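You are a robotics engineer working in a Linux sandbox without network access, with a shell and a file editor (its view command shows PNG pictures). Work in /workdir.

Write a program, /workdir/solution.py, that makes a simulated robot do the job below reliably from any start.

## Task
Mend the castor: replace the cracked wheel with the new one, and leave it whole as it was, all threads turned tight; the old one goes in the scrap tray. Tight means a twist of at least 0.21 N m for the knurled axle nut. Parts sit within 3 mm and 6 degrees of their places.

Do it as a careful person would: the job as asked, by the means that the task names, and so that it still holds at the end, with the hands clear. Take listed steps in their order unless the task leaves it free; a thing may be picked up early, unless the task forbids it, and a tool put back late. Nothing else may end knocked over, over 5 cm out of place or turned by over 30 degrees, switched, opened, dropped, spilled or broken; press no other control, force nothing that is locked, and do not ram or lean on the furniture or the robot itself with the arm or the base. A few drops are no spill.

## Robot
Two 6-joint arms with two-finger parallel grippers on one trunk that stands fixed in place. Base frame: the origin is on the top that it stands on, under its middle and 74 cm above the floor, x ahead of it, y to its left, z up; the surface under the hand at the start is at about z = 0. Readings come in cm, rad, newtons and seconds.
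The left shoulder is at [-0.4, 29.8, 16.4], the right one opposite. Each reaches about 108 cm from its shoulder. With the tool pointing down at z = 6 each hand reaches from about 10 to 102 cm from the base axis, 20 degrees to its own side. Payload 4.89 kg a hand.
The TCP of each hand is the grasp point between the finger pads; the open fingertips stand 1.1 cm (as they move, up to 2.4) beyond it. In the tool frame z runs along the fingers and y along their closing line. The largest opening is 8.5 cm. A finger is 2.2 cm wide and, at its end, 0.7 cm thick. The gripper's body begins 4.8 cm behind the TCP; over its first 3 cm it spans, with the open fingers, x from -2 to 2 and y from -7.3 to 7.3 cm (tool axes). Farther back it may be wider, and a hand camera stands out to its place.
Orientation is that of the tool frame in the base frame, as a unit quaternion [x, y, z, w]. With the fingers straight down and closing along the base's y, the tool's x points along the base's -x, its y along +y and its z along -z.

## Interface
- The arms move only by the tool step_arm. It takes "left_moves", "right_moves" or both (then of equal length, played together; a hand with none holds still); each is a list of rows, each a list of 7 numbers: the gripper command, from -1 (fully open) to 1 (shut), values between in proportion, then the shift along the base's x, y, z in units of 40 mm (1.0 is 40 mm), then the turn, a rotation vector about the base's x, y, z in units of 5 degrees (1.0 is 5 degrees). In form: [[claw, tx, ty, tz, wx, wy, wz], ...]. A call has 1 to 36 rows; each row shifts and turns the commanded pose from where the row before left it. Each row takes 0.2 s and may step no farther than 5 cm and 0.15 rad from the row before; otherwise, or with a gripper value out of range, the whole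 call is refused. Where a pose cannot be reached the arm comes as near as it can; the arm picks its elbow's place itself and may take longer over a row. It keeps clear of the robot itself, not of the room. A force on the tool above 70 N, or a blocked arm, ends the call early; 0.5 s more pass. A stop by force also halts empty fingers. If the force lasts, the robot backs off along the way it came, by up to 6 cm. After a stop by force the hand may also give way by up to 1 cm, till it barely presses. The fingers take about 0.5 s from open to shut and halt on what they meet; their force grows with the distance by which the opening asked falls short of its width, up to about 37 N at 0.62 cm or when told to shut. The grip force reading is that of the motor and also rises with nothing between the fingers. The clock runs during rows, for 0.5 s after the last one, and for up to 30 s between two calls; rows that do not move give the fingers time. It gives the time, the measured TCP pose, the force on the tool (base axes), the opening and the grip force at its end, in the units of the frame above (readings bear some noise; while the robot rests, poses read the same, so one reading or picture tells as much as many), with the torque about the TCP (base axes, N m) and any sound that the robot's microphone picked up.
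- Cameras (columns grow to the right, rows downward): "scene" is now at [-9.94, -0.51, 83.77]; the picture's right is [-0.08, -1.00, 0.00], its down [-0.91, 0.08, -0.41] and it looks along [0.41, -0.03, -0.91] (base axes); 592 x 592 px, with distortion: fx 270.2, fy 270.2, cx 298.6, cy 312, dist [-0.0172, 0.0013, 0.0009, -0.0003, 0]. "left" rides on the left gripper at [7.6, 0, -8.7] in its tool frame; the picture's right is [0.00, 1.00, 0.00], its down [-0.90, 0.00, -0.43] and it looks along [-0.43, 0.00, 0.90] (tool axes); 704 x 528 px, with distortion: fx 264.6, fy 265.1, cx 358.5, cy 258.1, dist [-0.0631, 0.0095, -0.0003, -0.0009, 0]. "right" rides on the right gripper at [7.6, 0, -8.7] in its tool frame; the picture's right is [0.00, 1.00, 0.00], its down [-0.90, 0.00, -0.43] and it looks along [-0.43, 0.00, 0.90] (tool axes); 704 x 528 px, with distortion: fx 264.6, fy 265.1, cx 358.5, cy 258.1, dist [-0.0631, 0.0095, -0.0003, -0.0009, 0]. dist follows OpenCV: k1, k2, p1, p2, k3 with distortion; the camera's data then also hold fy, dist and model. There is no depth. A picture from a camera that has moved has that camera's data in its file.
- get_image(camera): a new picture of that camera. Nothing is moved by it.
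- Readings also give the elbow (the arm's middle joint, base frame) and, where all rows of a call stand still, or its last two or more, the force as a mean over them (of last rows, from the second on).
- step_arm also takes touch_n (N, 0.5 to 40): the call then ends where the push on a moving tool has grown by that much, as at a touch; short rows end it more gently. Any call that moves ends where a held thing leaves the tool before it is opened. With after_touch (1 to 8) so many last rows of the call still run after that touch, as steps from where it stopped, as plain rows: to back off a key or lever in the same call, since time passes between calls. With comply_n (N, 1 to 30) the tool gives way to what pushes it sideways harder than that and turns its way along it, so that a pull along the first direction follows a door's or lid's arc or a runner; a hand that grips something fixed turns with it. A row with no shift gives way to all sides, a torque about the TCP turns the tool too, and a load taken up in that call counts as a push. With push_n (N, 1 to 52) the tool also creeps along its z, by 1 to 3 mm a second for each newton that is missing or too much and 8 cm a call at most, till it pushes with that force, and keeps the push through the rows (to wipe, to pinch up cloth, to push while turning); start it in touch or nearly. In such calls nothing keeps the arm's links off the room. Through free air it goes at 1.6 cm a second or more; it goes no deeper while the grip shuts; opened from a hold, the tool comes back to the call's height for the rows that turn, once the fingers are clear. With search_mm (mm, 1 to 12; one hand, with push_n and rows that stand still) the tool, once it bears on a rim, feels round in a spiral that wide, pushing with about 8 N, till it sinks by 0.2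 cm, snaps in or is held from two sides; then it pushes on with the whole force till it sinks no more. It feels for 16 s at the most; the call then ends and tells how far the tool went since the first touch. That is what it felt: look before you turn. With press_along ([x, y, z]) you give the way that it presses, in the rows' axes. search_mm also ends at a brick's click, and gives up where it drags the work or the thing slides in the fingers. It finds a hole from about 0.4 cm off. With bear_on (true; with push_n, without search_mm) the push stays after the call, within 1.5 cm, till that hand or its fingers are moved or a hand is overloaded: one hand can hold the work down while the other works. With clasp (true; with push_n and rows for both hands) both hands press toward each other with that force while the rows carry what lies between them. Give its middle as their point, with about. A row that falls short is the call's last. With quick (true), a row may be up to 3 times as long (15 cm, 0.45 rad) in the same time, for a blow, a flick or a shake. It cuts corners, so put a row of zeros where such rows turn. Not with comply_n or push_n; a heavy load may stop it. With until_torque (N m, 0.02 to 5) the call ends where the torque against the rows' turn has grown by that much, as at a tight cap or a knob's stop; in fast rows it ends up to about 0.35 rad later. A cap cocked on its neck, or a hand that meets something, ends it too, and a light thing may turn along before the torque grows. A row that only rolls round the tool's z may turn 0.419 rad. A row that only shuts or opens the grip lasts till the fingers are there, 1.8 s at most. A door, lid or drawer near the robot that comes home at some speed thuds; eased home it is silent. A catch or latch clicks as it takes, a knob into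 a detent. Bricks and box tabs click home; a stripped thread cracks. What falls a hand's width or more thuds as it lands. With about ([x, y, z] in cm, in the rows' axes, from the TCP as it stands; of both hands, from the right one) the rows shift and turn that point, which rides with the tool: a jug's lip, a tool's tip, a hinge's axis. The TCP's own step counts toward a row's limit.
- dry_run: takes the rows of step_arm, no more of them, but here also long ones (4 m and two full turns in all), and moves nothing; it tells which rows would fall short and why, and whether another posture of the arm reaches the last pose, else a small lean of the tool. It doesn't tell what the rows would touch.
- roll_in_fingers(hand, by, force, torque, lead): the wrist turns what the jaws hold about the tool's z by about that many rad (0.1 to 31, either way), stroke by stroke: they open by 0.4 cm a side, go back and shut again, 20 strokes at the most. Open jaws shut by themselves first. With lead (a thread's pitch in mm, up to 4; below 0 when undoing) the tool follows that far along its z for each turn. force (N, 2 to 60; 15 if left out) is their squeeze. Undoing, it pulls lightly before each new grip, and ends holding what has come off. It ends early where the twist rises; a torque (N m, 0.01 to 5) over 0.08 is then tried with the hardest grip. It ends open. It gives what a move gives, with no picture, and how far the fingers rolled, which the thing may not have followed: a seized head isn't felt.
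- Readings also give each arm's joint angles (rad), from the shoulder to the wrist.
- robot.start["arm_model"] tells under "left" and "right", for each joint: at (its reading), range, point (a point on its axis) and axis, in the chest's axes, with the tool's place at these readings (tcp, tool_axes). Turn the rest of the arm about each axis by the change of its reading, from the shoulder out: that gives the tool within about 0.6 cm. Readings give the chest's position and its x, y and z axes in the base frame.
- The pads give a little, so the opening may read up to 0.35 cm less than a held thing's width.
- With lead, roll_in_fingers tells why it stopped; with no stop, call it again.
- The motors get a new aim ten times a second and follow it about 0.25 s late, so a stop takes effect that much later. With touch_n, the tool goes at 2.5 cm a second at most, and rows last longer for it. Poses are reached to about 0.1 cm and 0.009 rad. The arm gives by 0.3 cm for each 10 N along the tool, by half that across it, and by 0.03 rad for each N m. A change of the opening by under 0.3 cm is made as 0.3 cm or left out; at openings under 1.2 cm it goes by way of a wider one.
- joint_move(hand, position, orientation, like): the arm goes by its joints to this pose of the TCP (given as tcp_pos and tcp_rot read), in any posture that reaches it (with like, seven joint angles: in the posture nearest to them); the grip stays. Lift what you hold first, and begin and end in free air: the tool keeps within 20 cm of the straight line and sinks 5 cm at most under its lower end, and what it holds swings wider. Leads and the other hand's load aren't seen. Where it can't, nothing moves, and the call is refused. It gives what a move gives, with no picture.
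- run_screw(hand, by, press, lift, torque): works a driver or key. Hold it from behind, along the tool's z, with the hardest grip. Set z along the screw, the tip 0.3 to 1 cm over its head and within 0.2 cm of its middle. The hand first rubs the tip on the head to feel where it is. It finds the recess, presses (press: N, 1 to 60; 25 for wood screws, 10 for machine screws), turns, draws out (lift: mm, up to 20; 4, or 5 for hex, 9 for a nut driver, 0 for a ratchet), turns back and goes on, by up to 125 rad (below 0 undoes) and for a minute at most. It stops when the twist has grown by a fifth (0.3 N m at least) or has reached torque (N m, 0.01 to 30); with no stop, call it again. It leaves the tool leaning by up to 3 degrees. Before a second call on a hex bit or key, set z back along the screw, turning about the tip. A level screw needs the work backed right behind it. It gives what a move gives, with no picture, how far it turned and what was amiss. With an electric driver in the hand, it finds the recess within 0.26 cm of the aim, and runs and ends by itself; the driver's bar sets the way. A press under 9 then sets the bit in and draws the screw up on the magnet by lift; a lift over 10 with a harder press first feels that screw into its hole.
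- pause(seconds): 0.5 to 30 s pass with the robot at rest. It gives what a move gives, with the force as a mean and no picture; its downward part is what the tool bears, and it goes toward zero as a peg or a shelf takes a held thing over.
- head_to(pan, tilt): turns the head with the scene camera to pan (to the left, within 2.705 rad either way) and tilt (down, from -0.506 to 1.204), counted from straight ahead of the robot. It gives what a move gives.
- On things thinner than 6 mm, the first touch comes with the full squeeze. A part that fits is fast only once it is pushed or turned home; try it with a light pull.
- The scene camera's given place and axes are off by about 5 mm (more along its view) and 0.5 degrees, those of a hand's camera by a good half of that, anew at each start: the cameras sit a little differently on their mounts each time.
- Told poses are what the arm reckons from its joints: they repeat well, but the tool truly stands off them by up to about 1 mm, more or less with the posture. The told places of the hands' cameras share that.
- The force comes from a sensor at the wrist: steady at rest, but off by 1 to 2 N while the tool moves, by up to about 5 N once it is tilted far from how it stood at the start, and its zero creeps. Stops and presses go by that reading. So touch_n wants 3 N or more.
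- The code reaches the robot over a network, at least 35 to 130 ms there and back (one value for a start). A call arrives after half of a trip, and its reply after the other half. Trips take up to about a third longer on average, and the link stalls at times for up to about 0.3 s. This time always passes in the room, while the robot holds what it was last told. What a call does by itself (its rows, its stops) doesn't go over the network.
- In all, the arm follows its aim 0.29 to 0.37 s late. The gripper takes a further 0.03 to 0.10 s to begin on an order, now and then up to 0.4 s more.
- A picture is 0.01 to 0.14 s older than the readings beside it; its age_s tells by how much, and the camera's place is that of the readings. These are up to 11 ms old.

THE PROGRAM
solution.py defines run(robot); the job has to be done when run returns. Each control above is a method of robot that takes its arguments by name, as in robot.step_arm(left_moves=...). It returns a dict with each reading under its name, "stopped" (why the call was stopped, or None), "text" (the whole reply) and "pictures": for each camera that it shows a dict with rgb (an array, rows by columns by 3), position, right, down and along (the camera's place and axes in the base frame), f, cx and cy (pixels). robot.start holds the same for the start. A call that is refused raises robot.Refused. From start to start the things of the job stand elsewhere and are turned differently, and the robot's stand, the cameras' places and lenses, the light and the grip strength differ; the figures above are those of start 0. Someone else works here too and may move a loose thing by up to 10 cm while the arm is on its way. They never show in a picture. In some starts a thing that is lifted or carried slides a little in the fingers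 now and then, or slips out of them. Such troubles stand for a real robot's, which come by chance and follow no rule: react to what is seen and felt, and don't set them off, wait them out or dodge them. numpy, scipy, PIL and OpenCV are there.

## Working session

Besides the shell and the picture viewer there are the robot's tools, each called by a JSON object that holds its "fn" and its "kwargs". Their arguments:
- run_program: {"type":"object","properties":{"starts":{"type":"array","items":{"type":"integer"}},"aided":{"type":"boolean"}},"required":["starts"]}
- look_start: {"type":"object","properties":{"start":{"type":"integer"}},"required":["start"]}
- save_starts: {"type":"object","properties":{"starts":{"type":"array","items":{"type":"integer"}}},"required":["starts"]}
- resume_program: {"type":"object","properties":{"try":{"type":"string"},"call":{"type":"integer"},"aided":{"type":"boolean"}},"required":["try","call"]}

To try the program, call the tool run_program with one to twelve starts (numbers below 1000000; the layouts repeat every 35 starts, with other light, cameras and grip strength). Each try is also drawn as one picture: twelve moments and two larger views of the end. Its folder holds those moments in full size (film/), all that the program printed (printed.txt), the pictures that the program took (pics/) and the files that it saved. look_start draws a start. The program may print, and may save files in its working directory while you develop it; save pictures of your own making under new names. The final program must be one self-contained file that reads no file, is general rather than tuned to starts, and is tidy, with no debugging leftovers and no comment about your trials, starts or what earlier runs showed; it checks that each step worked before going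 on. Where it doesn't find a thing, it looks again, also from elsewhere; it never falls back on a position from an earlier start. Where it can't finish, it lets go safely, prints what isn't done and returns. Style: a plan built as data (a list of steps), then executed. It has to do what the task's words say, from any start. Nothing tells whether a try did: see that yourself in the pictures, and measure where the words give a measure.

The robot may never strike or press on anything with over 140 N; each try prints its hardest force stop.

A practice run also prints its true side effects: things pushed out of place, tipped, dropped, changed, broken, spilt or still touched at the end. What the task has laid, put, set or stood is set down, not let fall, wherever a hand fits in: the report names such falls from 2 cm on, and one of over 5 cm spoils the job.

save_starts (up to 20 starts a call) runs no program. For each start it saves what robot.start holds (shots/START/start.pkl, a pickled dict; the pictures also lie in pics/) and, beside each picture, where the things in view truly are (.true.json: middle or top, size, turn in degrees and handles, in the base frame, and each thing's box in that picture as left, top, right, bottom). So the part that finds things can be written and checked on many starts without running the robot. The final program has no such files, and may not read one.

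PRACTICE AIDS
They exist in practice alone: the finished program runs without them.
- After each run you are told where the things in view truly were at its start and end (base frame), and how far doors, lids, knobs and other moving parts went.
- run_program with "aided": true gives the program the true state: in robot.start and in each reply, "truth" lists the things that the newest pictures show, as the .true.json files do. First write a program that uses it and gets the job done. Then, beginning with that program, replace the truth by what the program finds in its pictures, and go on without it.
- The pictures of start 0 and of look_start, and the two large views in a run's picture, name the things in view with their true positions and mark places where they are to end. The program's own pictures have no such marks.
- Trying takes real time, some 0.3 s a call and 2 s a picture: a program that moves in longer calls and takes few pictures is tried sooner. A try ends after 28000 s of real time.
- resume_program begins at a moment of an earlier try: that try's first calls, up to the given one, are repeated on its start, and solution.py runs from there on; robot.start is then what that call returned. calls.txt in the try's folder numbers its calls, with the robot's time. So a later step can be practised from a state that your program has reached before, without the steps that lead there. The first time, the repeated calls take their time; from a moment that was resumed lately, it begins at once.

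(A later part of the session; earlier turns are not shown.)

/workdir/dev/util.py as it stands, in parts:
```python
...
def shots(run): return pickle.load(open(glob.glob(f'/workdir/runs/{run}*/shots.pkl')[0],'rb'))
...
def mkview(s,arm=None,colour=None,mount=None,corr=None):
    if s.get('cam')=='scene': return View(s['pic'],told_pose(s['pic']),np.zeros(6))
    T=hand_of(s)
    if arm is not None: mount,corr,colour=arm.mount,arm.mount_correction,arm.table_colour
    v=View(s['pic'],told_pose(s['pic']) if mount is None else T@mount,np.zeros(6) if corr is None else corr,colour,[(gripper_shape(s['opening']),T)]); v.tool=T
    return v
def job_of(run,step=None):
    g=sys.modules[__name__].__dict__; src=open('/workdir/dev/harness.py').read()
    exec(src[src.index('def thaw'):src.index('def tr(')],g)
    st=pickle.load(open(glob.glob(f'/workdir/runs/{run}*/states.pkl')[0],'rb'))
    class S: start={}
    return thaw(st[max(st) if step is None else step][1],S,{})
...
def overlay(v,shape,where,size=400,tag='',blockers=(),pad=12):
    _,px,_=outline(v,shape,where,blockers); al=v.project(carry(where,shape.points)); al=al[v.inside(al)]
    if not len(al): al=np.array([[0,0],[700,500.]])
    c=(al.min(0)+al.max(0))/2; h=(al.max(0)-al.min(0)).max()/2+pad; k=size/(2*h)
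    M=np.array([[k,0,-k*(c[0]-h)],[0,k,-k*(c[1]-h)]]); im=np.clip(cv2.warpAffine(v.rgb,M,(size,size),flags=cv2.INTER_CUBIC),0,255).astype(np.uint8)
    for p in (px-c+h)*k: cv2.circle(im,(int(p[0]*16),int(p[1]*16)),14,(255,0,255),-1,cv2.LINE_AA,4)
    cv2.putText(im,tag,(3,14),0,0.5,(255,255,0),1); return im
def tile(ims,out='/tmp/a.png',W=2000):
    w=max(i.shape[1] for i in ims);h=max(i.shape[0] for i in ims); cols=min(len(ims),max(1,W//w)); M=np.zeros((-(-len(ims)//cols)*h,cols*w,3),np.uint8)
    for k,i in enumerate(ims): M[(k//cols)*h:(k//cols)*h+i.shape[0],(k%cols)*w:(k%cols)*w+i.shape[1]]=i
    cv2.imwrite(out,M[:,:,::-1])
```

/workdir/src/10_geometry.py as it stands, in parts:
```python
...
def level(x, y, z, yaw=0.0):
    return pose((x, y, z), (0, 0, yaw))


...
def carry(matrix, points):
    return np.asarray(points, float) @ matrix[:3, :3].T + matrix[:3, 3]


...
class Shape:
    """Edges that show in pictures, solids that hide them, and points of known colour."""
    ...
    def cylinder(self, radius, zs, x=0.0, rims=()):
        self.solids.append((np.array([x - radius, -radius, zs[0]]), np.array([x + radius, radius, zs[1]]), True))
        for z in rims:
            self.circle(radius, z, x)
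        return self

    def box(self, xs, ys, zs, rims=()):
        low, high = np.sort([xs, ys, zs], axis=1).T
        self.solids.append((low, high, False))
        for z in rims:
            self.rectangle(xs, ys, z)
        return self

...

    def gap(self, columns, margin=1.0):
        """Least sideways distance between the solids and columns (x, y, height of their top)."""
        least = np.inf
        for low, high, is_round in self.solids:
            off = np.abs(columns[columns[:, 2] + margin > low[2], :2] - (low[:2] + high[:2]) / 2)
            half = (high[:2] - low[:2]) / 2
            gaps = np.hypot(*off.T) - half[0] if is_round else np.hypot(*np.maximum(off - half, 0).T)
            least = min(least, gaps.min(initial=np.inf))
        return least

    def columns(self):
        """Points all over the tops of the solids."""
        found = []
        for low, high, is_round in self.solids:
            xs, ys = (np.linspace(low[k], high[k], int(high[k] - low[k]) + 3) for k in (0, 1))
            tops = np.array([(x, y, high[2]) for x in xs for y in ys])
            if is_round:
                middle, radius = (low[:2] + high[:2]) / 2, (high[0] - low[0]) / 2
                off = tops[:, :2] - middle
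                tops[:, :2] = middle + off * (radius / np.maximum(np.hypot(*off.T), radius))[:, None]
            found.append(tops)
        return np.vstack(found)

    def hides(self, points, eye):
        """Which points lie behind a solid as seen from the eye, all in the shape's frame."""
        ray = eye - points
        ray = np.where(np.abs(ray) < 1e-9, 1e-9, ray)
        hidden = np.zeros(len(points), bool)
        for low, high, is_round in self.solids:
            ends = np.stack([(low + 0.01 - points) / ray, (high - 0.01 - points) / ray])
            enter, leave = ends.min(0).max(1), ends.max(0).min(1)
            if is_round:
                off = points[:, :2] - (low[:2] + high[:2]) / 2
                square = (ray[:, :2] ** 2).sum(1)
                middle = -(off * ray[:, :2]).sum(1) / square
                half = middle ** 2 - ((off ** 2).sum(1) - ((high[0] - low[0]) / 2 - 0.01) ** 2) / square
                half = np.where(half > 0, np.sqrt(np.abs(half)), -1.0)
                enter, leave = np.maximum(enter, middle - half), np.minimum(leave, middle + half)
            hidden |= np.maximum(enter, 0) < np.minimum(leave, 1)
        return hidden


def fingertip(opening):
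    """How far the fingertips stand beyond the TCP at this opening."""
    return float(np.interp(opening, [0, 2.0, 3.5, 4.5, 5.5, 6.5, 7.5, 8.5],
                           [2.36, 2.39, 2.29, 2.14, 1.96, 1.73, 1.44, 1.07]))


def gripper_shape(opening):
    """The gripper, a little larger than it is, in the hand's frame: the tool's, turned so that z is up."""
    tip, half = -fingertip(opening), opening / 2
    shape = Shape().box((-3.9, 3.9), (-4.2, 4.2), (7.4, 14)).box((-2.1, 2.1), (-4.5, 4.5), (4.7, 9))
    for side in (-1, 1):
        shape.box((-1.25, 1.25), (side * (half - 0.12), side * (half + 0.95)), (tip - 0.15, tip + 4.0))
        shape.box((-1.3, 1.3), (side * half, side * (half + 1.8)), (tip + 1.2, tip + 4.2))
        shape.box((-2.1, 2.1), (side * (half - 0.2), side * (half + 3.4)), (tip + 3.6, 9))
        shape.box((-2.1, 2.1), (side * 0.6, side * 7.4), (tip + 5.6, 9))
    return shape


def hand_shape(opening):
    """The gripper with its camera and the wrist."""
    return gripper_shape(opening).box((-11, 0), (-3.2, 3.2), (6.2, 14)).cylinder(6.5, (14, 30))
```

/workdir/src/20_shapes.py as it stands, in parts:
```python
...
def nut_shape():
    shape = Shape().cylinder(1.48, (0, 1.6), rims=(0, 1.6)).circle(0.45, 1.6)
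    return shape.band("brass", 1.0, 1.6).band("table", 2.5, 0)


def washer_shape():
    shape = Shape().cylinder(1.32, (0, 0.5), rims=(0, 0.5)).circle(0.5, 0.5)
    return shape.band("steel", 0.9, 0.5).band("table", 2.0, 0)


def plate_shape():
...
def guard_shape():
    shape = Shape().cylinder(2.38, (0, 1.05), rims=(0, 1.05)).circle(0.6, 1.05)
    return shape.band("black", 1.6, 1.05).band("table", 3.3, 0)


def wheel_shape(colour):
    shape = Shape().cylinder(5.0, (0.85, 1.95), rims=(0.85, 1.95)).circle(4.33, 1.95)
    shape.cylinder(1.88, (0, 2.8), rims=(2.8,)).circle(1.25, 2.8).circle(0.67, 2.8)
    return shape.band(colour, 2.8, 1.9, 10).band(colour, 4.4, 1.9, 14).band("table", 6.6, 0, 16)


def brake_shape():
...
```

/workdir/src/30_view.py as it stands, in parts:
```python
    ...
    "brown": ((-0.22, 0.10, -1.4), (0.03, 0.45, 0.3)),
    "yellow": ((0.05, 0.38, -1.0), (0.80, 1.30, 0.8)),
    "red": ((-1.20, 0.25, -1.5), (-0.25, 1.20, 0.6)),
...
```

View /tmp/a.png

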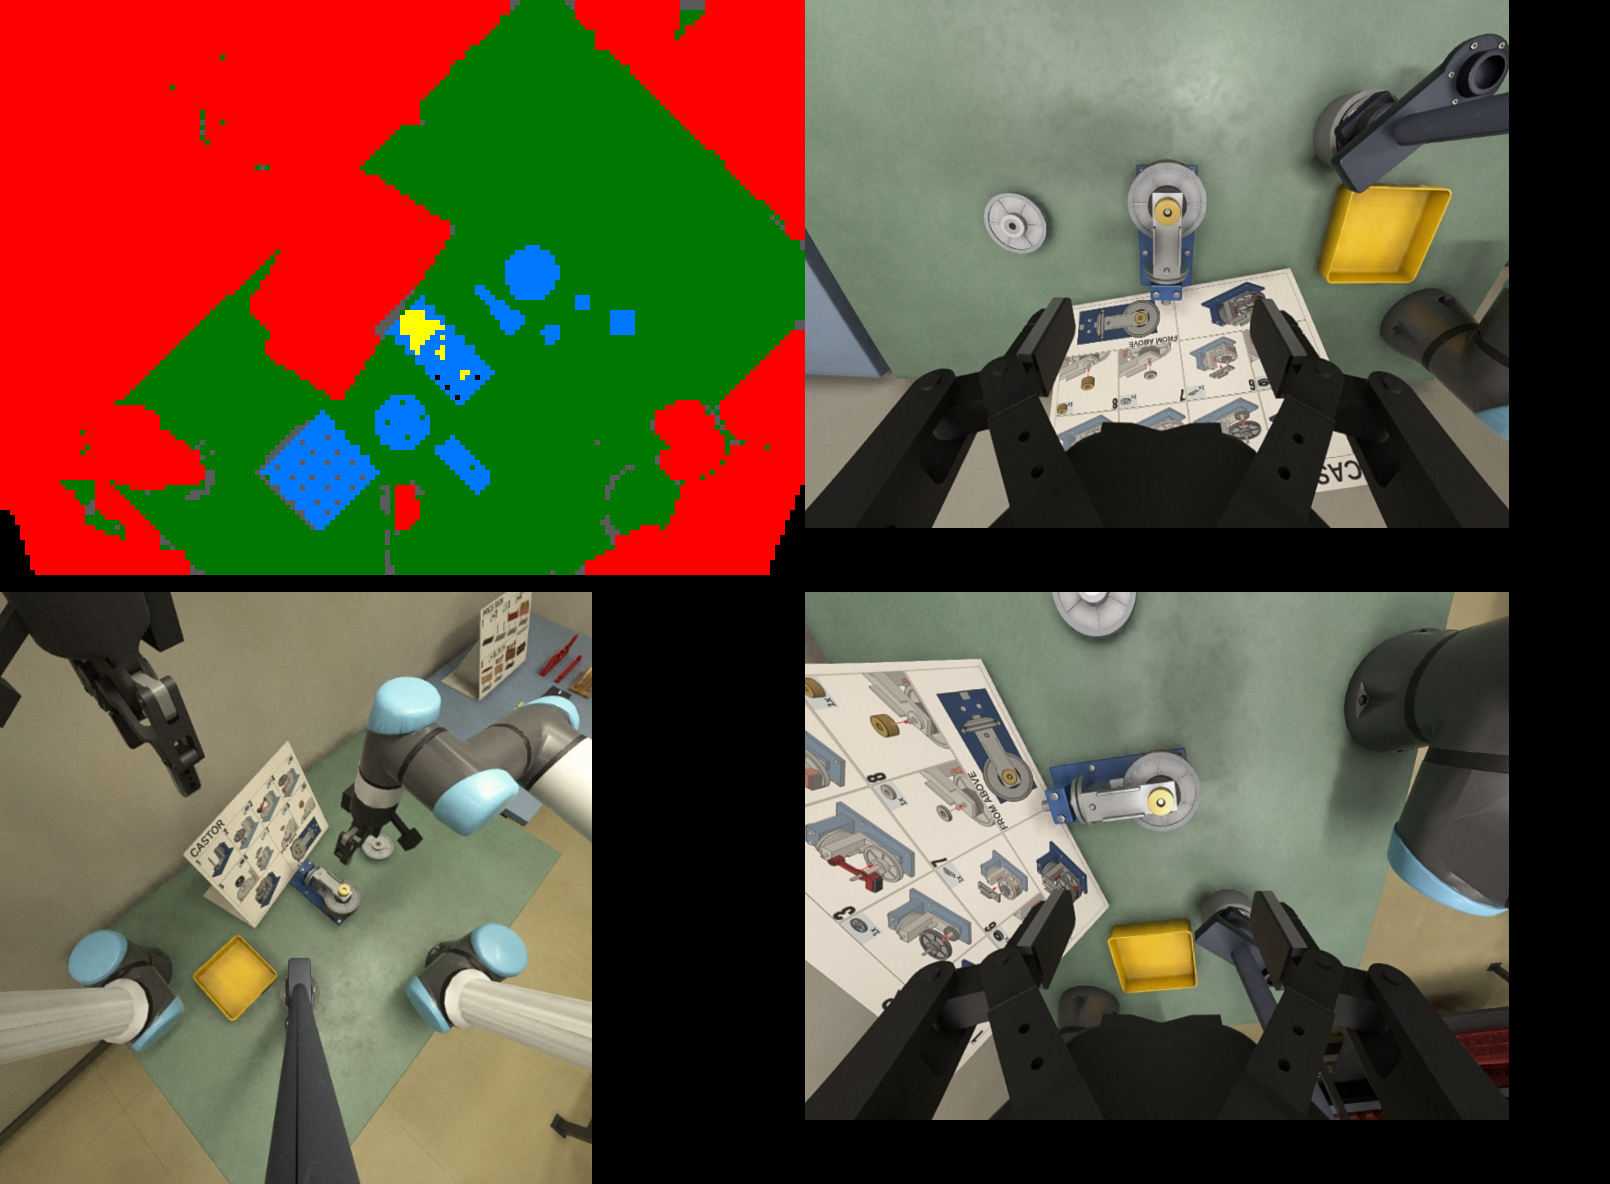

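View /workdir/runs/015_start7/film.png

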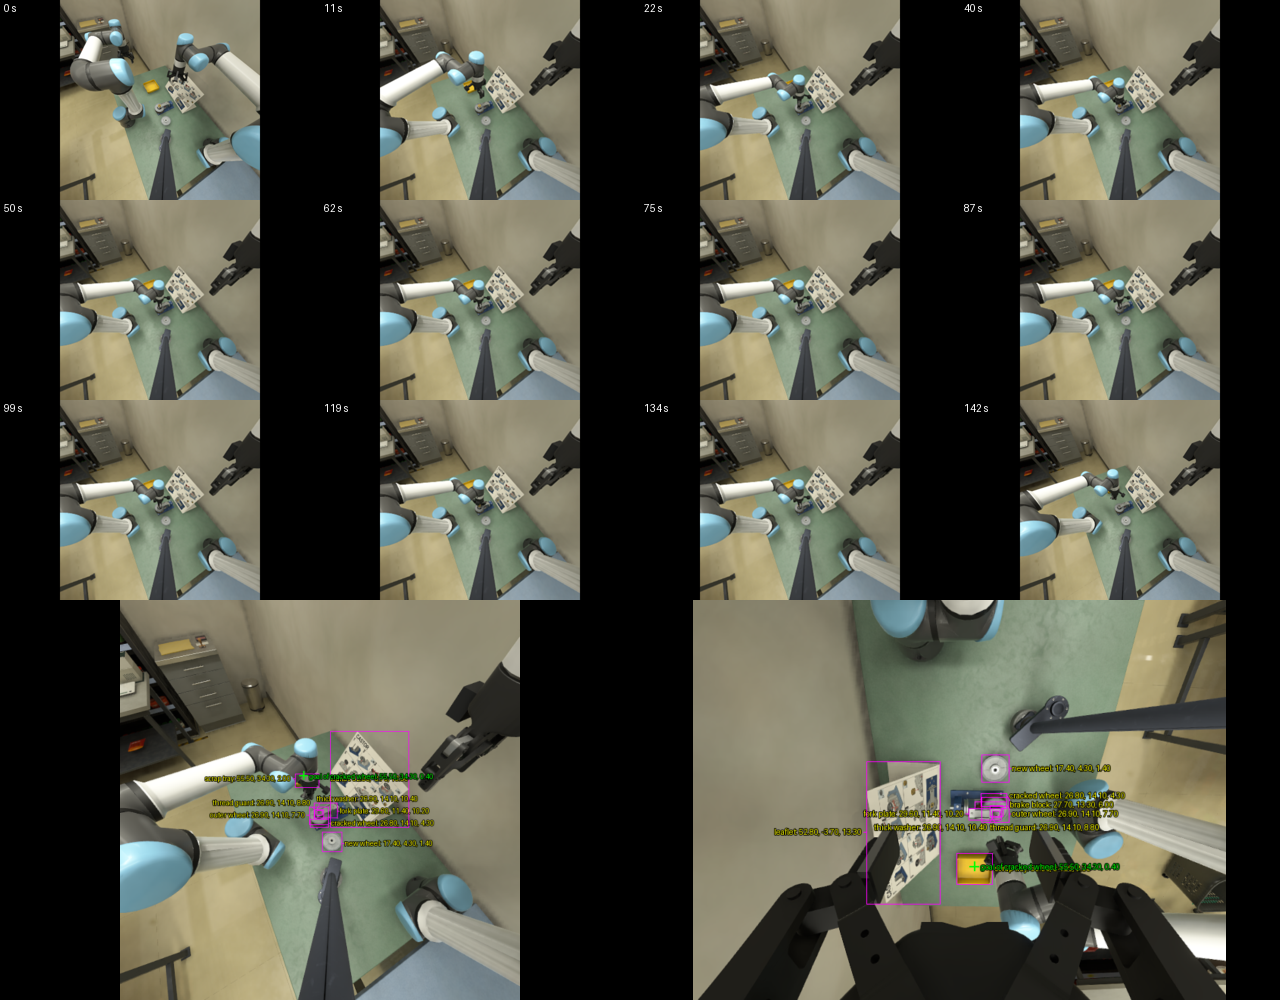

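```bash
cd /workdir/dev; cat > d2.py <<'E'
from util import *
job=job_of('015_start16',17); S=shots('015_start16')
print([(i,s['tag'],s['p']) for i,s in enumerate(S) if np.hypot(*s['p'][:2])<22])
def mast():
    sh=Shape().cylinder(5.0,(0,9),rims=(0,9)).box((-12,8),(-2.5,2.5),(14,16),rims=(14,16))
    return sh
ims=[]
for i in (3,6,24,27,29,37):
    v=mkview(S[i],arm=job.arm); ims.append(overlay(v,mast(),np.eye(4),size=600,tag=str(i),pad=50))
tile(ims,W=1800)
E
python3 d2.py
```

```text
[(20, '138 lay_aside fork plate', [14.92, 1.97, 18.04]), (21, '140 lay_aside fork plate', [14.92, 1.97, 18.04]), (22, '145 lay_aside fork plate', [6.89, -11.92, 17.99]), (23, '147 lay_aside fork plate', [6.89, -11.93, 18.0]), (24, '154 lay_aside fork plate', [6.94, -11.98, 18.01]), (30, '193 lay_aside outer wheel', [14.94, 0.06, 18.02]), (31, '195 lay_aside outer wheel', [14.94, 0.06, 18.02]), (32, '202 lay_aside outer wheel', [14.86, 0.06, 17.99])]
```

View /tmp/a.png

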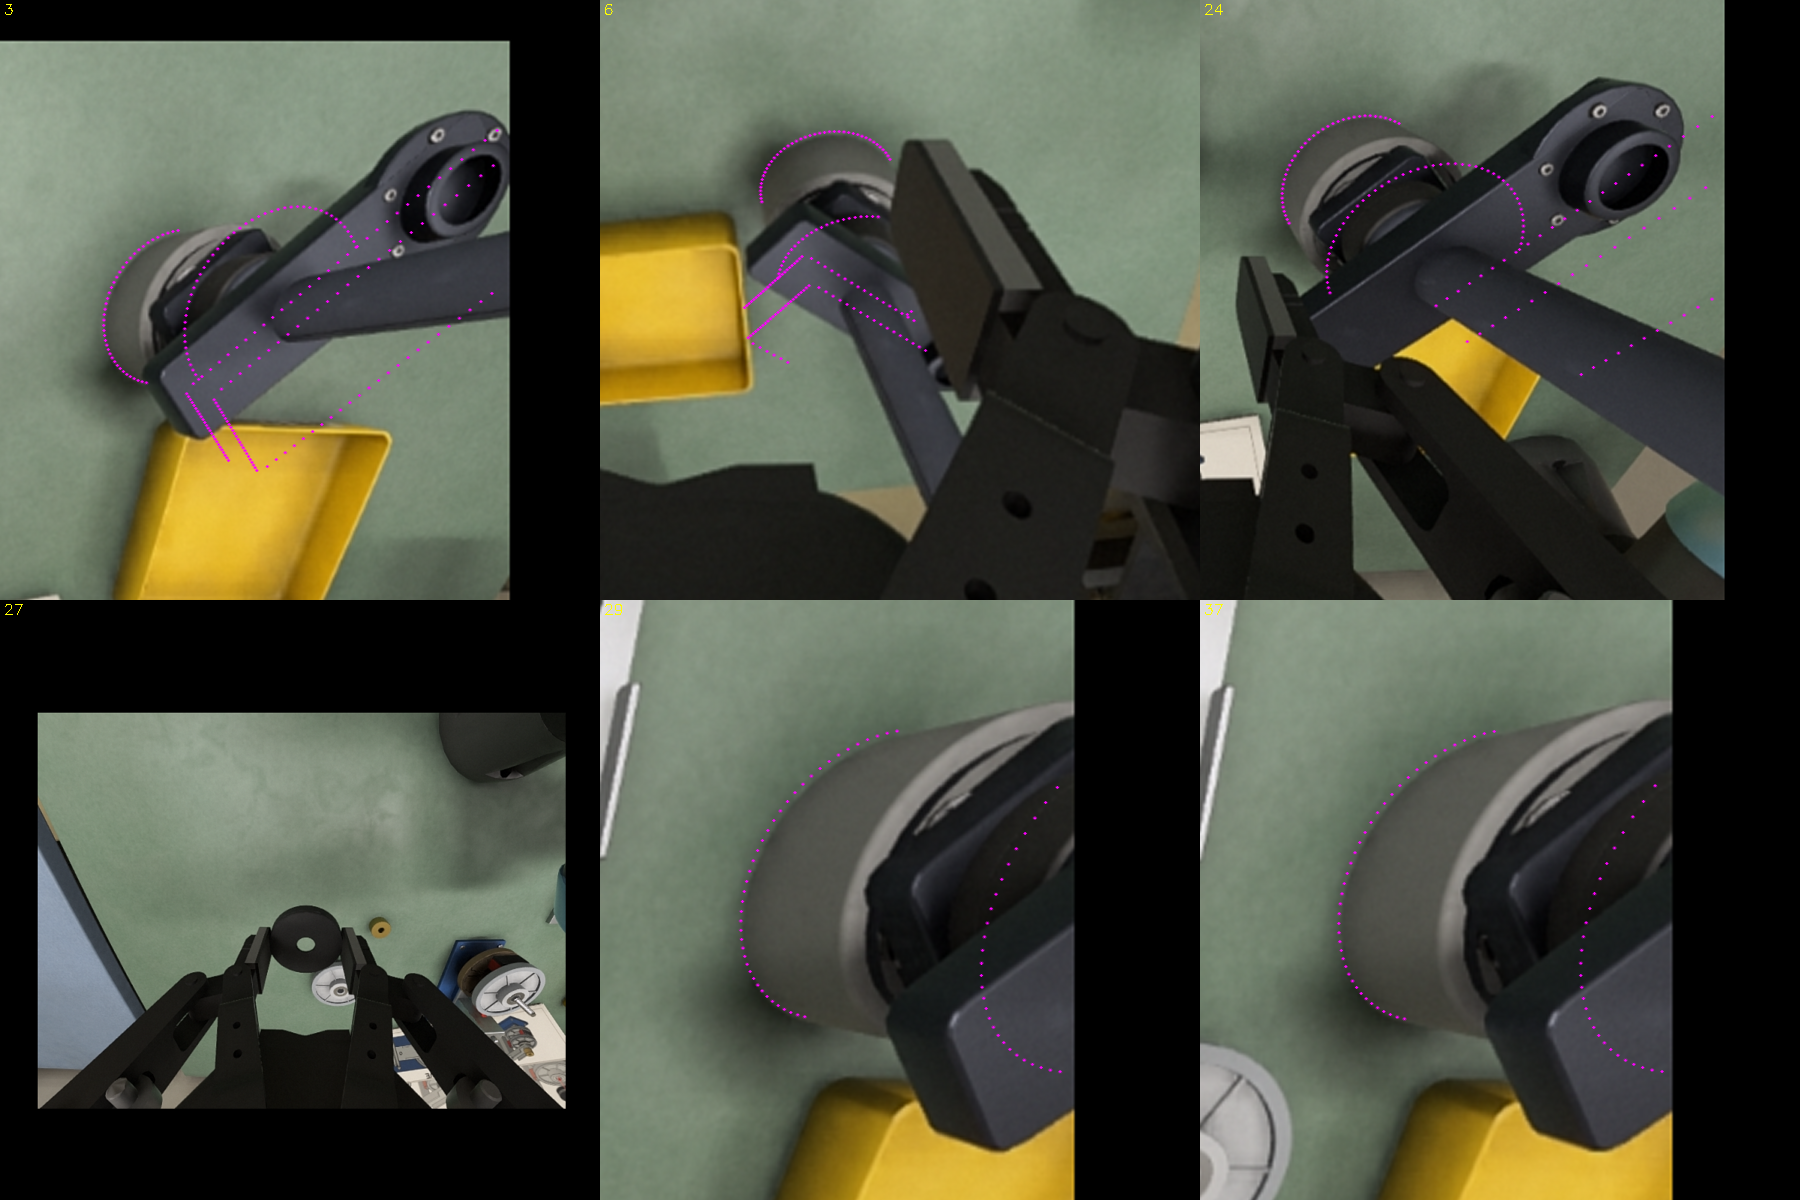

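```bash
cd /workdir; cp -r src /tmp/src_v1; python3 - <<'E'
def sub(f,a,b):
    s=open(f).read(); assert a in s,(f,a); open(f,'w').write(s.replace(a,b,1))
def cut(f,a,b,new):
    s=open(f).read(); i=s.index(a); j=s.index(b,i); open(f,'w').write(s[:i]+new+s[j:])
G='src/10_geometry.py'
cut(G,'    def gap(self','    def hides(self','''    def surface(self):
        """Points all over the solids, at most 1 cm apart."""
        found = []
        for low, high, is_round in self.solids:
            axes = [np.linspace(-1, 1, int(size) + 3) for size in high - low]
            unit = np.stack(np.meshgrid(*axes), -1).reshape(-1, 3)
            unit = unit[np.abs(unit).max(axis=1) == 1]
            if is_round:
                unit[:, :2] /= np.maximum(np.hypot(*unit[:, :2].T), 1)[:, None]
            found.append((low + high) / 2 + unit * (high - low) / 2)
        return np.vstack(found)

    def gap(self, points):
        """Least distance of points from the solids, but for those solids that they all stay above."""
        least = np.inf
        for low, high, is_round in self.solids:
            if high[2] + 0.05 > points[:, 2].min():
                off, half = np.abs(points - (low + high) / 2), (high - low) / 2
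                if is_round:
                    off[:, 0], off[:, 1] = np.hypot(off[:, 0], off[:, 1]), 0
                least = min(least, np.linalg.norm(np.maximum(off - half, 0), axis=1).min())
        return least

''')
cut(G,'def gripper_shape','def hand_shape','''def gripper_shape(opening):
    """The gripper in the hand's frame: the tool's, turned so that z is up."""
    tip, half = -fingertip(opening), opening / 2
    shape = Shape().box((-3.9, 3.9), (-4.2, 4.2), (7.4, 14)).box((-2.1, 2.1), (-4.5, 4.5), (4.7, 9))
    for side in (-1, 1):
        shape.box((-1.25, 1.25), (side * (half - 0.12), side * (half + 0.95)), (tip - 0.15, tip + 4.0))
        shape.box((-1.3, 1.3), (side * half, side * (half + 1.8)), (tip + 1.2, tip + 4.2))
        shape.box((-2.1, 2.1), (side * (half - 0.2), side * (half + 3.4)), (tip + 3.6, 9))
        shape.box((-2.1, 2.1), (side * 0.6, side * 7.4), (tip + 5.6, 9))
    return shape


''')
s=open(G).read(); s=s[:s.index('def hand_shape')]+'''def hand_points(opening):
    """Points all over the gripper, its camera and the wrist."""
    points = gripper_shape(opening).box((-11, 0), (-3.2, 3.2), (6.2, 14)).cylinder(6.5, (14, 30)).surface()
    return np.maximum(points, (-np.inf, -np.inf, -fingertip(opening)))


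def mast_shape():
    """The foot and the pole of the robot's head."""
    shape = Shape().cylinder(5.0, (0, 10)).box((-15, 8.5), (-3.2, 3.2), (9, 13))
    return shape.box((-4, 2.5), (-2.5, 2.5), (13, 50))
'''; open(G,'w').write(s)
sub('src/30_view.py','"yellow": ((0.05, 0.38, -1.0), (0.80, 1.30, 0.8)),','"yellow": ((0.05, 0.38, -1.4), (1.40, 1.90, 0.8)),')
T='src/40_table.py'
s=open(T).read(); s=s[:s.index('    def columns')]+'''    def unknown(self, things):
        """The cells on which something other than the things stands."""
        cells = self.cells[ndimage.binary_opening(self.covered & ~self.bare, np.ones((3, 3)))][:, :2]
        return cells[spatial.cKDTree(surfaces(things)[:, :2]).query(cells)[0] > 2.5]

    def room(self, things, points):
        """How far points are from anything but bare table, and from anything that is high."""
        known, unknown = surfaces(things), self.unknown(things)
        holes = self.cells[ndimage.binary_opening(~self.bare, np.ones((2, 2)))]
        return [spatial.cKDTree(np.vstack([others[:, :2], unknown])).query(points[..., :2])[0]
                for others in (np.vstack([known, holes]), known[known[:, 2] > 6])]


def surfaces(things):
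    return np.vstack([carry(where, shape.surface()) for shape, where in things])
'''; open(T,'w').write(s)
E
cat > src/25_parts.py <<'E'


@dataclass(eq=False)
class Part:
    name: str
    shape: Shape
    seat: float = 0.0        # height of its foot on the axle
    width: float = 0.0       # between the fingers
    bite: float = 0.0        # height of the fingertips above its foot
    grip_x: float = 0.0      # where it is gripped, from its axle hole
    is_round: bool = True
    two_sided: bool = True   # either face may be up
    place: str = "axle"      # axle, hand, table, tray, astray (seen elsewhere) or lost
    where: np.ndarray = None

    @property
    def grip(self):
        """The hand's pose in the part's frame."""
        return level(self.grip_x, 0, self.bite + fingertip(self.width))

    @property
    def height(self):
        return max(high[2] for _, high, _ in self.shape.solids)

    @property
    def pinch(self):
        """The point midway between those that the fingers press on."""
        return level(self.grip_x, 0, (self.bite + self.height) / 2)


def make_parts():
    parts = [
        Part("cracked wheel", wheel_shape("brown"), 2.9, 3.78, 2.12),
        Part("brake block", brake_shape(), 4.92, 4.2, 0.5, grip_x=-3.55, is_round=False, two_sided=False),
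        Part("outer wheel", wheel_shape("grey"), 6.23, 3.78, 2.12),
        Part("thread guard", guard_shape(), 8.3, 4.76, 0.2, two_sided=False),
        Part("fork plate", plate_shape(), 9.4, 3.6, 0.2, grip_x=4.2, is_round=False, two_sided=False),
        Part("washer", washer_shape(), 10.1, 2.65, 0.08),
        Part("nut", nut_shape(), 10.6, 2.96, 0.3),
        Part("new wheel", wheel_shape("grey"), 2.9, 3.78, 2.12, place="table"),
    ]
    return {part.name: part for part in parts}
E
grep -n "stopped in row\|stopped:" -r runs/014*/printed.txt | cut -c1-400 | head; sed -n 150,290p runs/015_start16/printed.txt | grep -v "pause\|seconds\|image" | cut -c1-170 | head -120
```

```text
11:  #89 t156 r7 {'touch_n': 6} [28.19, -15.52, 14.13] yaw 3.082 tilt 0.006 F [-1.9, -2.4, -0.1] T [-0.05, 0.0, 0.0] o 2.89 stopped in row 7 (right hand): the force on the tool changed by as muc 
81:  #150 t271 r36 {'until_torque': 0.12} [28.21, -15.57, 13.5] yaw 0.190 tilt 0.002 F [0.1, 0.4, 0.1] T [-0.09, 0.01, 0.0] o 2.92 stopped in row 31 (right hand): the torque grew by the amount asked; t 
  #101 t175 r1  [24.72, -11.97, 14.04] yaw -0.797 tilt 0.000 F [-0.1, 0.1, 0.8] T [0.01, -0.04, 0.0] o 3.97  
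  #102 t176 r1  [24.83, -12.09, 13.78] yaw -0.789 tilt 0.002 F [0.3, 0.4, 0.4] T [-0.06, 0.03, 0.01] o 3.97  
  #103 t177 r1  [24.71, -12.08, 13.46] yaw -0.789 tilt 0.002 F [0.3, 0.1, 0.7] T [0.0, 0.03, 0.01] o 3.97  
  #104 t181 r15 {'touch_n': 4.0} [24.76, -12.05, 12.35] yaw -0.789 tilt 0.003 F [0.1, -0.2, 0.9] T [0.05, -0.03, 0.01] o 3.97 stopped in row 15 (right hand): the force on
  #105 t182 r1  [24.74, -12.06, 12.51] yaw -0.789 tilt 0.002 F [0.1, -0.2, 0.3] T [0.03, -0.01, 0.01] o 3.97  
  #106 t183 r2  [24.74, -12.06, 12.51] yaw -0.797 tilt 0.002 F [-0.2, 0.1, 0.5] T [-0.01, -0.06, 0.01] o 2.56  
  #107 t185 r5 {'touch_n': 15} [24.72, -12.08, 14.86] yaw -0.797 tilt 0.002 F [0.2, 0.1, -0.6] T [0.01, 0.01, -0.01] o 2.56  
  #108 t186 r1  [24.74, -12.07, 18.0] yaw -0.797 tilt 0.002 F [-0.5, 0.4, -0.4] T [-0.04, -0.1, 0.0] o 2.56  
     align [ 24.755 -12.051  15.57 ] yaw -0.797 agree 0.74 change [-0.001  0.019 -0.004] [-0.005  0.001  0.   ]
     TRUTH thick washer [24.7, -12.0, 15.8] -45.0 0 [15.6, 16.1]
     in hand [ 0.001  0.032 -0.004] [-0.005  0.001  0.   ]
STEP 7 lay_aside ['washer'] after call 110
  #112 t191 r14  [39.01, -36.0, 18.02] yaw 0.775 tilt 0.004 F [-0.2, 0.4, 0.3] T [-0.06, -0.03, -0.01] o 2.56  
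     align [ 39.005 -35.968  15.597] yaw 0.775 agree 0.74 change [ 0.02  -0.003  0.008] [ 0.003  0.008 -0.   ]
  #117 t195 r3  [38.95, -35.99, 7.89] yaw 0.775 tilt 0.003 F [-0.3, 0.4, 0.4] T [-0.05, -0.05, 0.01] o 2.56  
  #118 t198 r10 {'touch_n': 4.0} [38.97, -36.01, 3.24] yaw 0.775 tilt 0.003 F [-0.2, 0.3, 0.6] T [-0.04, -0.06, 0.01] o 2.56  
  #119 t200 r11 {'touch_n': 4.0} [39.01, -35.99, 2.42] yaw 0.775 tilt 0.003 F [-0.1, 0.2, 1.1] T [-0.01, -0.07, 0.01] o 2.56 stopped in row 8 (right hand): the force on t
  #120 t201 r2  [39.0, -35.99, 2.42] yaw 0.775 tilt 0.003 F [-0.3, 0.1, 0.8] T [0.0, -0.07, 0.01] o 3.97  
  #121 t203 r4  [38.96, -36.01, 18.0] yaw 0.775 tilt 0.002 F [-0.2, 0.2, 0.0] T [-0.01, -0.02, -0.01] o 3.97  
     align [ 39.038 -35.976   0.   ] yaw 0.780 agree 0.83 change [ 0.044 -0.01   0.   ] [0. 0. 0.]
     TRUTH thick washer [39.0, -36.0, 0.3] 45.0 0 [0.0, 0.5]
STEP 8 take_off ['fork plate'] after call 123
  #124 t206 r2  [38.97, -36.0, 18.0] yaw 0.775 tilt 0.003 F [-0.1, 0.3, -0.3] T [-0.04, -0.01, -0.01] o 4.88  
  #125 t208 r10  [27.65, -9.01, 18.03] yaw 0.775 tilt 0.002 F [-0.2, 0.0, 0.1] T [0.03, -0.07, -0.01] o 4.88  
  #126 t210 r1  [27.69, -9.1, 14.35] yaw 0.775 tilt 0.003 F [-0.2, -0.2, 0.6] T [0.05, -0.04, 0.01] o 4.88  
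  #127 t210 r1  [27.75, -9.09, 14.11] yaw 0.784 tilt 0.004 F [-0.2, -0.2, 0.5] T [0.03, -0.04, 0.02] o 4.88  
  #128 t212 r1  [27.74, -9.09, 13.78] yaw 0.781 tilt 0.004 F [0.0, -0.3, 0.9] T [0.05, 0.0, 0.02] o 4.88  
  #129 t214 r7 {'touch_n': 4.0} [27.77, -9.1, 11.87] yaw 0.781 tilt 0.004 F [0.2, 0.4, 0.8] T [-0.04, 0.0, 0.02] o 4.88  
  #130 t216 r2  [27.77, -9.09, 11.89] yaw 0.777 tilt 0.003 F [0.2, 0.3, 0.7] T [-0.04, 0.02, 0.02] o 3.6  
  #131 t218 r7 {'touch_n': 15} [27.74, -9.11, 14.97] yaw 0.777 tilt 0.003 F [-0.1, -0.1, -1.1] T [0.02, 0.0, 0.0] o 3.6  
  #132 t219 r1  [27.74, -9.11, 18.04] yaw 0.777 tilt 0.003 F [-0.2, 0.2, -0.9] T [0.0, -0.03, -0.03] o 3.6  
     align [ 24.803 -11.988  15.286] yaw 0.776 agree 0.72 change [ 0.081  0.004 -0.268] [ 0.001 -0.026 -0.001]
     TRUTH fork plate [27.5, -9.3, 16.4] -45.0 0 [15.6, 17.2]
     in hand [ 0.016 -0.001 -0.162] [ 0.001 -0.026 -0.001]
STEP 9 lay_aside ['fork plate'] after call 134
  #136 t222 r6  [14.87, 1.99, 18.03] yaw 0.777 tilt 0.003 F [0.4, -0.3, -0.4] T [0.08, 0.02, 0.01] o 3.6  
     align [11.97  -0.933 15.295] yaw 0.776 agree 0.68 change [-0.004 -0.058  0.02 ] [-0.006 -0.001  0.   ]
  #141 dry right hand would fall short: row 6, 7 (row 6: the arm would meet the robot's body; short by 0.6 cm and 0.0 rad; another posture of the arm reaches the last pos
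  #143 t227 r5  [6.87, -11.94, 17.99] yaw 0.777 tilt 0.002 F [0.5, 0.3, -0.7] T [-0.04, 0.07, 0.01] o 3.6  
     align [  3.938 -14.812  15.213] yaw 0.771 agree 0.69 change [ 0.013  0.065 -0.045] [ 0.     0.005 -0.005]
  #148 t232 r3  [6.91, -12.05, 8.3] yaw 0.781 tilt 0.000 F [0.1, -0.1, -0.2] T [0.02, -0.01, 0.01] o 3.6  
  #149 t234 r10 {'touch_n': 4.0} [6.93, -11.98, 3.6] yaw 0.786 tilt 0.002 F [0.0, 0.0, -0.1] T [0.0, -0.03, 0.01] o 3.6  
  #150 t237 r11 {'touch_n': 4.0} [6.93, -11.98, 2.48] yaw 0.786 tilt 0.002 F [0.0, 0.1, 1.2] T [0.1, -0.04, 0.02] o 3.6 stopped in row 11 (right hand): the force on the t
  #151 t238 r2  [6.93, -11.98, 2.48] yaw 0.786 tilt 0.000 F [0.0, -0.2, 0.5] T [0.04, 0.0, 0.01] o 4.93  
  #152 t240 r4  [6.95, -11.98, 17.96] yaw 0.786 tilt 0.003 F [-0.1, -0.2, -0.2] T [0.03, -0.03, -0.01] o 4.93  
     align [  3.991 -14.919   0.   ] yaw 0.782 agree 0.87 change [0.008 0.039 0.   ] [0.    0.    0.002]
     TRUTH fork plate [6.6, -12.2, 0.8] -45.0 0 [0.0, 1.6]
STEP 10 take_off ['thread guard'] after call 154
  #155 t243 r2  [6.94, -11.98, 18.01] yaw 0.786 tilt 0.002 F [-0.3, -0.5, -0.2] T [0.08, -0.06, -0.01] o 6.11  
  #156 t245 r6  [24.74, -12.02, 18.0] yaw 0.777 tilt 0.000 F [-0.2, 0.2, 0.4] T [-0.03, -0.05, 0.0] o 6.11  
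  #157 t246 r2  [24.68, -11.97, 12.7] yaw 0.777 tilt 0.002 F [0.0, -0.2, 0.7] T [0.07, -0.02, 0.01] o 6.11  
  #158 t247 r1  [24.78, -12.06, 12.46] yaw 0.777 tilt 0.002 F [-0.1, 0.3, 0.5] T [-0.02, -0.04, 0.01] o 6.11  
  #159 t248 r1  [24.78, -12.05, 12.15] yaw 0.777 tilt 0.002 F [0.0, 0.1, 0.7] T [0.02, -0.02, 0.01] o 6.11  
  #160 t250 r6 {'touch_n': 4.0} [24.79, -12.07, 10.63] yaw 0.777 tilt 0.002 F [0.1, 0.3, 0.6] T [-0.04, -0.03, 0.01] o 6.11  
  #161 t251 r2  [24.79, -12.07, 10.64] yaw 0.777 tilt 0.002 F [0.0, -0.2, 1.0] T [0.04, -0.05, 0.01] o 4.8  
  #162 t254 r9 {'touch_n': 15} [24.75, -12.07, 14.73] yaw 0.777 tilt 0.002 F [0.0, -0.1, -0.3] T [0.03, -0.01, -0.03] o 4.8  
  #163 t255 r1  [24.77, -12.07, 18.04] yaw 0.777 tilt 0.002 F [-0.1, 0.2, -0.3] T [-0.01, -0.04, -0.03] o 4.8  
     align [ 24.804 -12.042  15.574] yaw 0.777 agree 0.85 change [ 0.045  0.001 -0.173] [ 0.    -0.002 -0.   ]
     TRUTH thread guard [24.8, -12.0, 16.2] -45.0 0 [15.6, 16.7]
     in hand [ 0.041  0.    -0.173] [ 0.    -0.002 -0.   ]
STEP 11 lay_aside ['thread guard'] after call 165
  #167 t260 r12  [34.92, -43.98, 17.96] yaw 0.777 tilt 0.002 F [0.2, 0.6, 0.5] T [-0.08, 0.02, 0.01] o 4.8  
     align [ 34.972 -43.915  15.484] yaw 0.777 agree 0.82 change [ 0.039  0.013 -0.009] [ 0.007 -0.008  0.   ]
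  #172 t264 r3  [34.85, -43.97, 7.96] yaw 0.777 tilt 0.000 F [-0.3, 0.2, 0.7] T [-0.03, -0.08, 0.02] o 4.8  
  #173 t267 r10 {'touch_n': 4.0} [34.94, -44.03, 3.29] yaw 0.777 tilt 0.002 F [-0.4, 0.1, 0.7] T [-0.01, -0.08, 0.02] o 4.8  
  #174 t269 r11 {'touch_n': 4.0} [34.89, -43.99, 2.38] yaw 0.777 tilt 0.000 F [-0.1, -0.2, 1.3] T [0.03, -0.04, 0.02] o 4.8 stopped in row 8 (right hand): the force on th
  #175 t270 r2  [34.89, -43.99, 2.38] yaw 0.777 tilt 0.000 F [-0.7, -0.1, 0.9] T [0.01, -0.11, 0.02] o 6.08  
  #176 t272 r4  [34.86, -44.03, 17.99] yaw 0.777 tilt 0.004 F [-0.1, -0.1, -0.5] T [0.02, -0.05, 0.01] o 6.08  
     align [ 34.901 -43.958   0.   ] yaw 0.780 agree 0.81 change [-0.041  0.099  0.   ] [ 0.  0. -0.]
     TRUTH thread guard [34.9, -44.0, 0.5] -45.0 0 [0.0, 1.1]
STEP 12 take_off ['outer wheel'] after call 178
  #179 t275 r2  [34.86, -44.03, 17.97] yaw 0.777 tilt 0.000 F [-0.1, 0.1, -0.3] T [-0.01, -0.05, 0.0] o 5.09  
  #180 t278 r12  [24.63, -11.95, 18.05] yaw 0.777 tilt 0.006 F [0.0, -0.4, 0.2] T [0.09, -0.03, 0.0] o 5.09  
  #181 t279 r2  [24.7, -11.99, 12.75] yaw 0.775 tilt 0.003 F [0.3, 0.1, 0.5] T [0.01, 0.02, 0.0] o 5.09  
  #182 t280 r1  [24.79, -12.07, 12.48] yaw 0.775 tilt 0.003 F [-0.3, 0.2, 0.8] T [-0.03, -0.05, 0.01] o 5.09  
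  #183 t281 r1  [24.79, -12.04, 12.17] yaw 0.786 tilt 0.007 F [-0.3, 0.2, 0.9] T [-0.04, -0.07, 0.01] o 5.09  
  #184 t283 r6 {'touch_n': 4.0} [24.75, -12.07, 10.62] yaw 0.784 tilt 0.004 F [-0.1, 0.2, 0.9] T [-0.03, -0.03, 0.02] o 5.09  
  #185 t284 r2  [24.75, -12.07, 10.63] yaw 0.784 tilt 0.004 F [0.0, 0.5, 0.8] T [-0.06, 0.01, 0.02] o 3.81  
  #186 t288 r13 {'touch_n': 15} [24.73, -12.07, 16.86] yaw 0.784 tilt 0.004 F [-0.1, 0.0, -1.0] T [0.0, -0.04, 0.0] o 3.81  
  #187 t289 r1  [24.71, -12.09, 18.04] yaw 0.784 tilt 0.004 F [-0.2, -0.1, -1.2] T [0.04, -0.02, -0.01] o 3.81  
     align [ 24.736 -12.069  13.638] yaw 0.784 agree 0.68 change [ 0.019 -0.016 -0.034] [-0.002  0.004 -0.   ]
     TRUTH outer wheel [24.7, -12.0, 15.1] -45.0 0 [13.6, 16.5]
     in hand [ 0.035 -0.006 -0.034] [-0.002  0.004 -0.   ]
STEP 13 lay_aside ['outer wheel'] after call 189
  #191 t292 r5  [14.91, 0.09, 18.02] yaw 0.775 tilt 0.004 F [0.6, -0.2, -0.7] T [0.06, 0.05, 0.02] o 3.81  
     align [14.938  0.033 13.637] yaw 0.775 agree 0.71 change [-0.019 -0.042  0.018] [-0.001  0.003 -0.   ]
  #196 t296 r3  [14.91, 0.09, 9.87] yaw 0.775 tilt 0.004 F [-0.2, 0.0, 0.1] T [0.0, -0.05, 0.02] o 3.81  
  #197 t299 r10 {'touch_n': 4.0} [14.89, 0.1, 5.23] yaw 0.775 tilt 0.004 F [0.1, -0.2, 0.0] T [0.04, -0.01, 0.02] o 3.81  
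  #198 t301 r11 {'touch_n': 4.0} [14.9, 0.1, 4.4] yaw 0.775 tilt 0.004 F [0.0, -0.2, 0.8] T [0.08, -0.06, 0.02] o 3.81 stopped in row 8 (right hand): the force on the too
  #199 t303 r2  [14.9, 0.11, 4.4] yaw 0.775 tilt 0.004 F [-0.2, 0.0, 0.2] T [0.02, -0.06, 0.01] o 5.12  
  #200 t304 r4  [14.86, 0.05, 18.03] yaw 0.775 tilt 0.002 F [-0.3, -0.2, -0.2] T [0.03, -0.04, 0.0] o 5.12  
     align [14.916  0.106  0.   ] yaw 0.780 agree 0.71 change [0.015 0.135 0.   ] [0. 0. 0.]
     TRUTH outer wheel [14.9, 0.1, 1.4] -46.0 0 [0.0, 2.8]
STEP 14 take_off ['brake block'] after call 202
  #203 t307 r2  [14.86, 0.06, 18.0] yaw 0.775 tilt 0.004 F [-0.3, -0.1, -0.2] T [0.02, -0.04, 0.0] o 5.52  
  #204 t309 r6  [22.12, -14.51, 17.98] yaw 0.775 tilt 0.003 F [-0.1, 0.5, 0.1] T [-0.07, -0.01, 0.0] o 5.52  
  #205 t310 r2  [22.16, -14.55, 12.78] yaw 0.775 tilt 0.003 F [-0.1, 0.2, 0.5] T [-0.02, -0.04, 0.01] o 5.52  
  #206 t311 r1  [22.28, -14.55, 12.48] yaw 0.784 tilt 0.002 F [0.0, 0.2, 0.9] T [-0.02, -0.03, 0.02] o 5.52  
  #207 t312 r1  [22.25, -14.56, 12.16] yaw 0.775 tilt 0.004 F [-0.2, 0.1, 0.4] T [-0.01, -0.04, 0.0] o 5.52  
  #208 t316 r16 {'touch_n': 4.0} [22.23, -14.55, 7.69] yaw 0.775 tilt 0.002 F [-0.1, 0.3, 0.7] T [-0.03, -0.05, 0.0] o 5.52  
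  #209 t318 r2  [22.23, -14.55, 7.71] yaw 0.775 tilt 0.002 F [0.0, 0.3, 0.7] T [-0.03, -0.04, 0.01] o 4.19  
  #210 t322 r16 {'touch_n': 15} [22.17, -14.54, 15.19] yaw 0.775 tilt 0.002 F [-0.2, -0.1, -0.2] T [0.02, -0.06, -0.03] o 4.19  
  #211 t323 r1  [22.19, -14.53, 18.05] yaw 0.775 tilt 0.000 F [0.1, 0.4, -0.8] T [-0.04, 0.0, 0.0] o 4.19  
```

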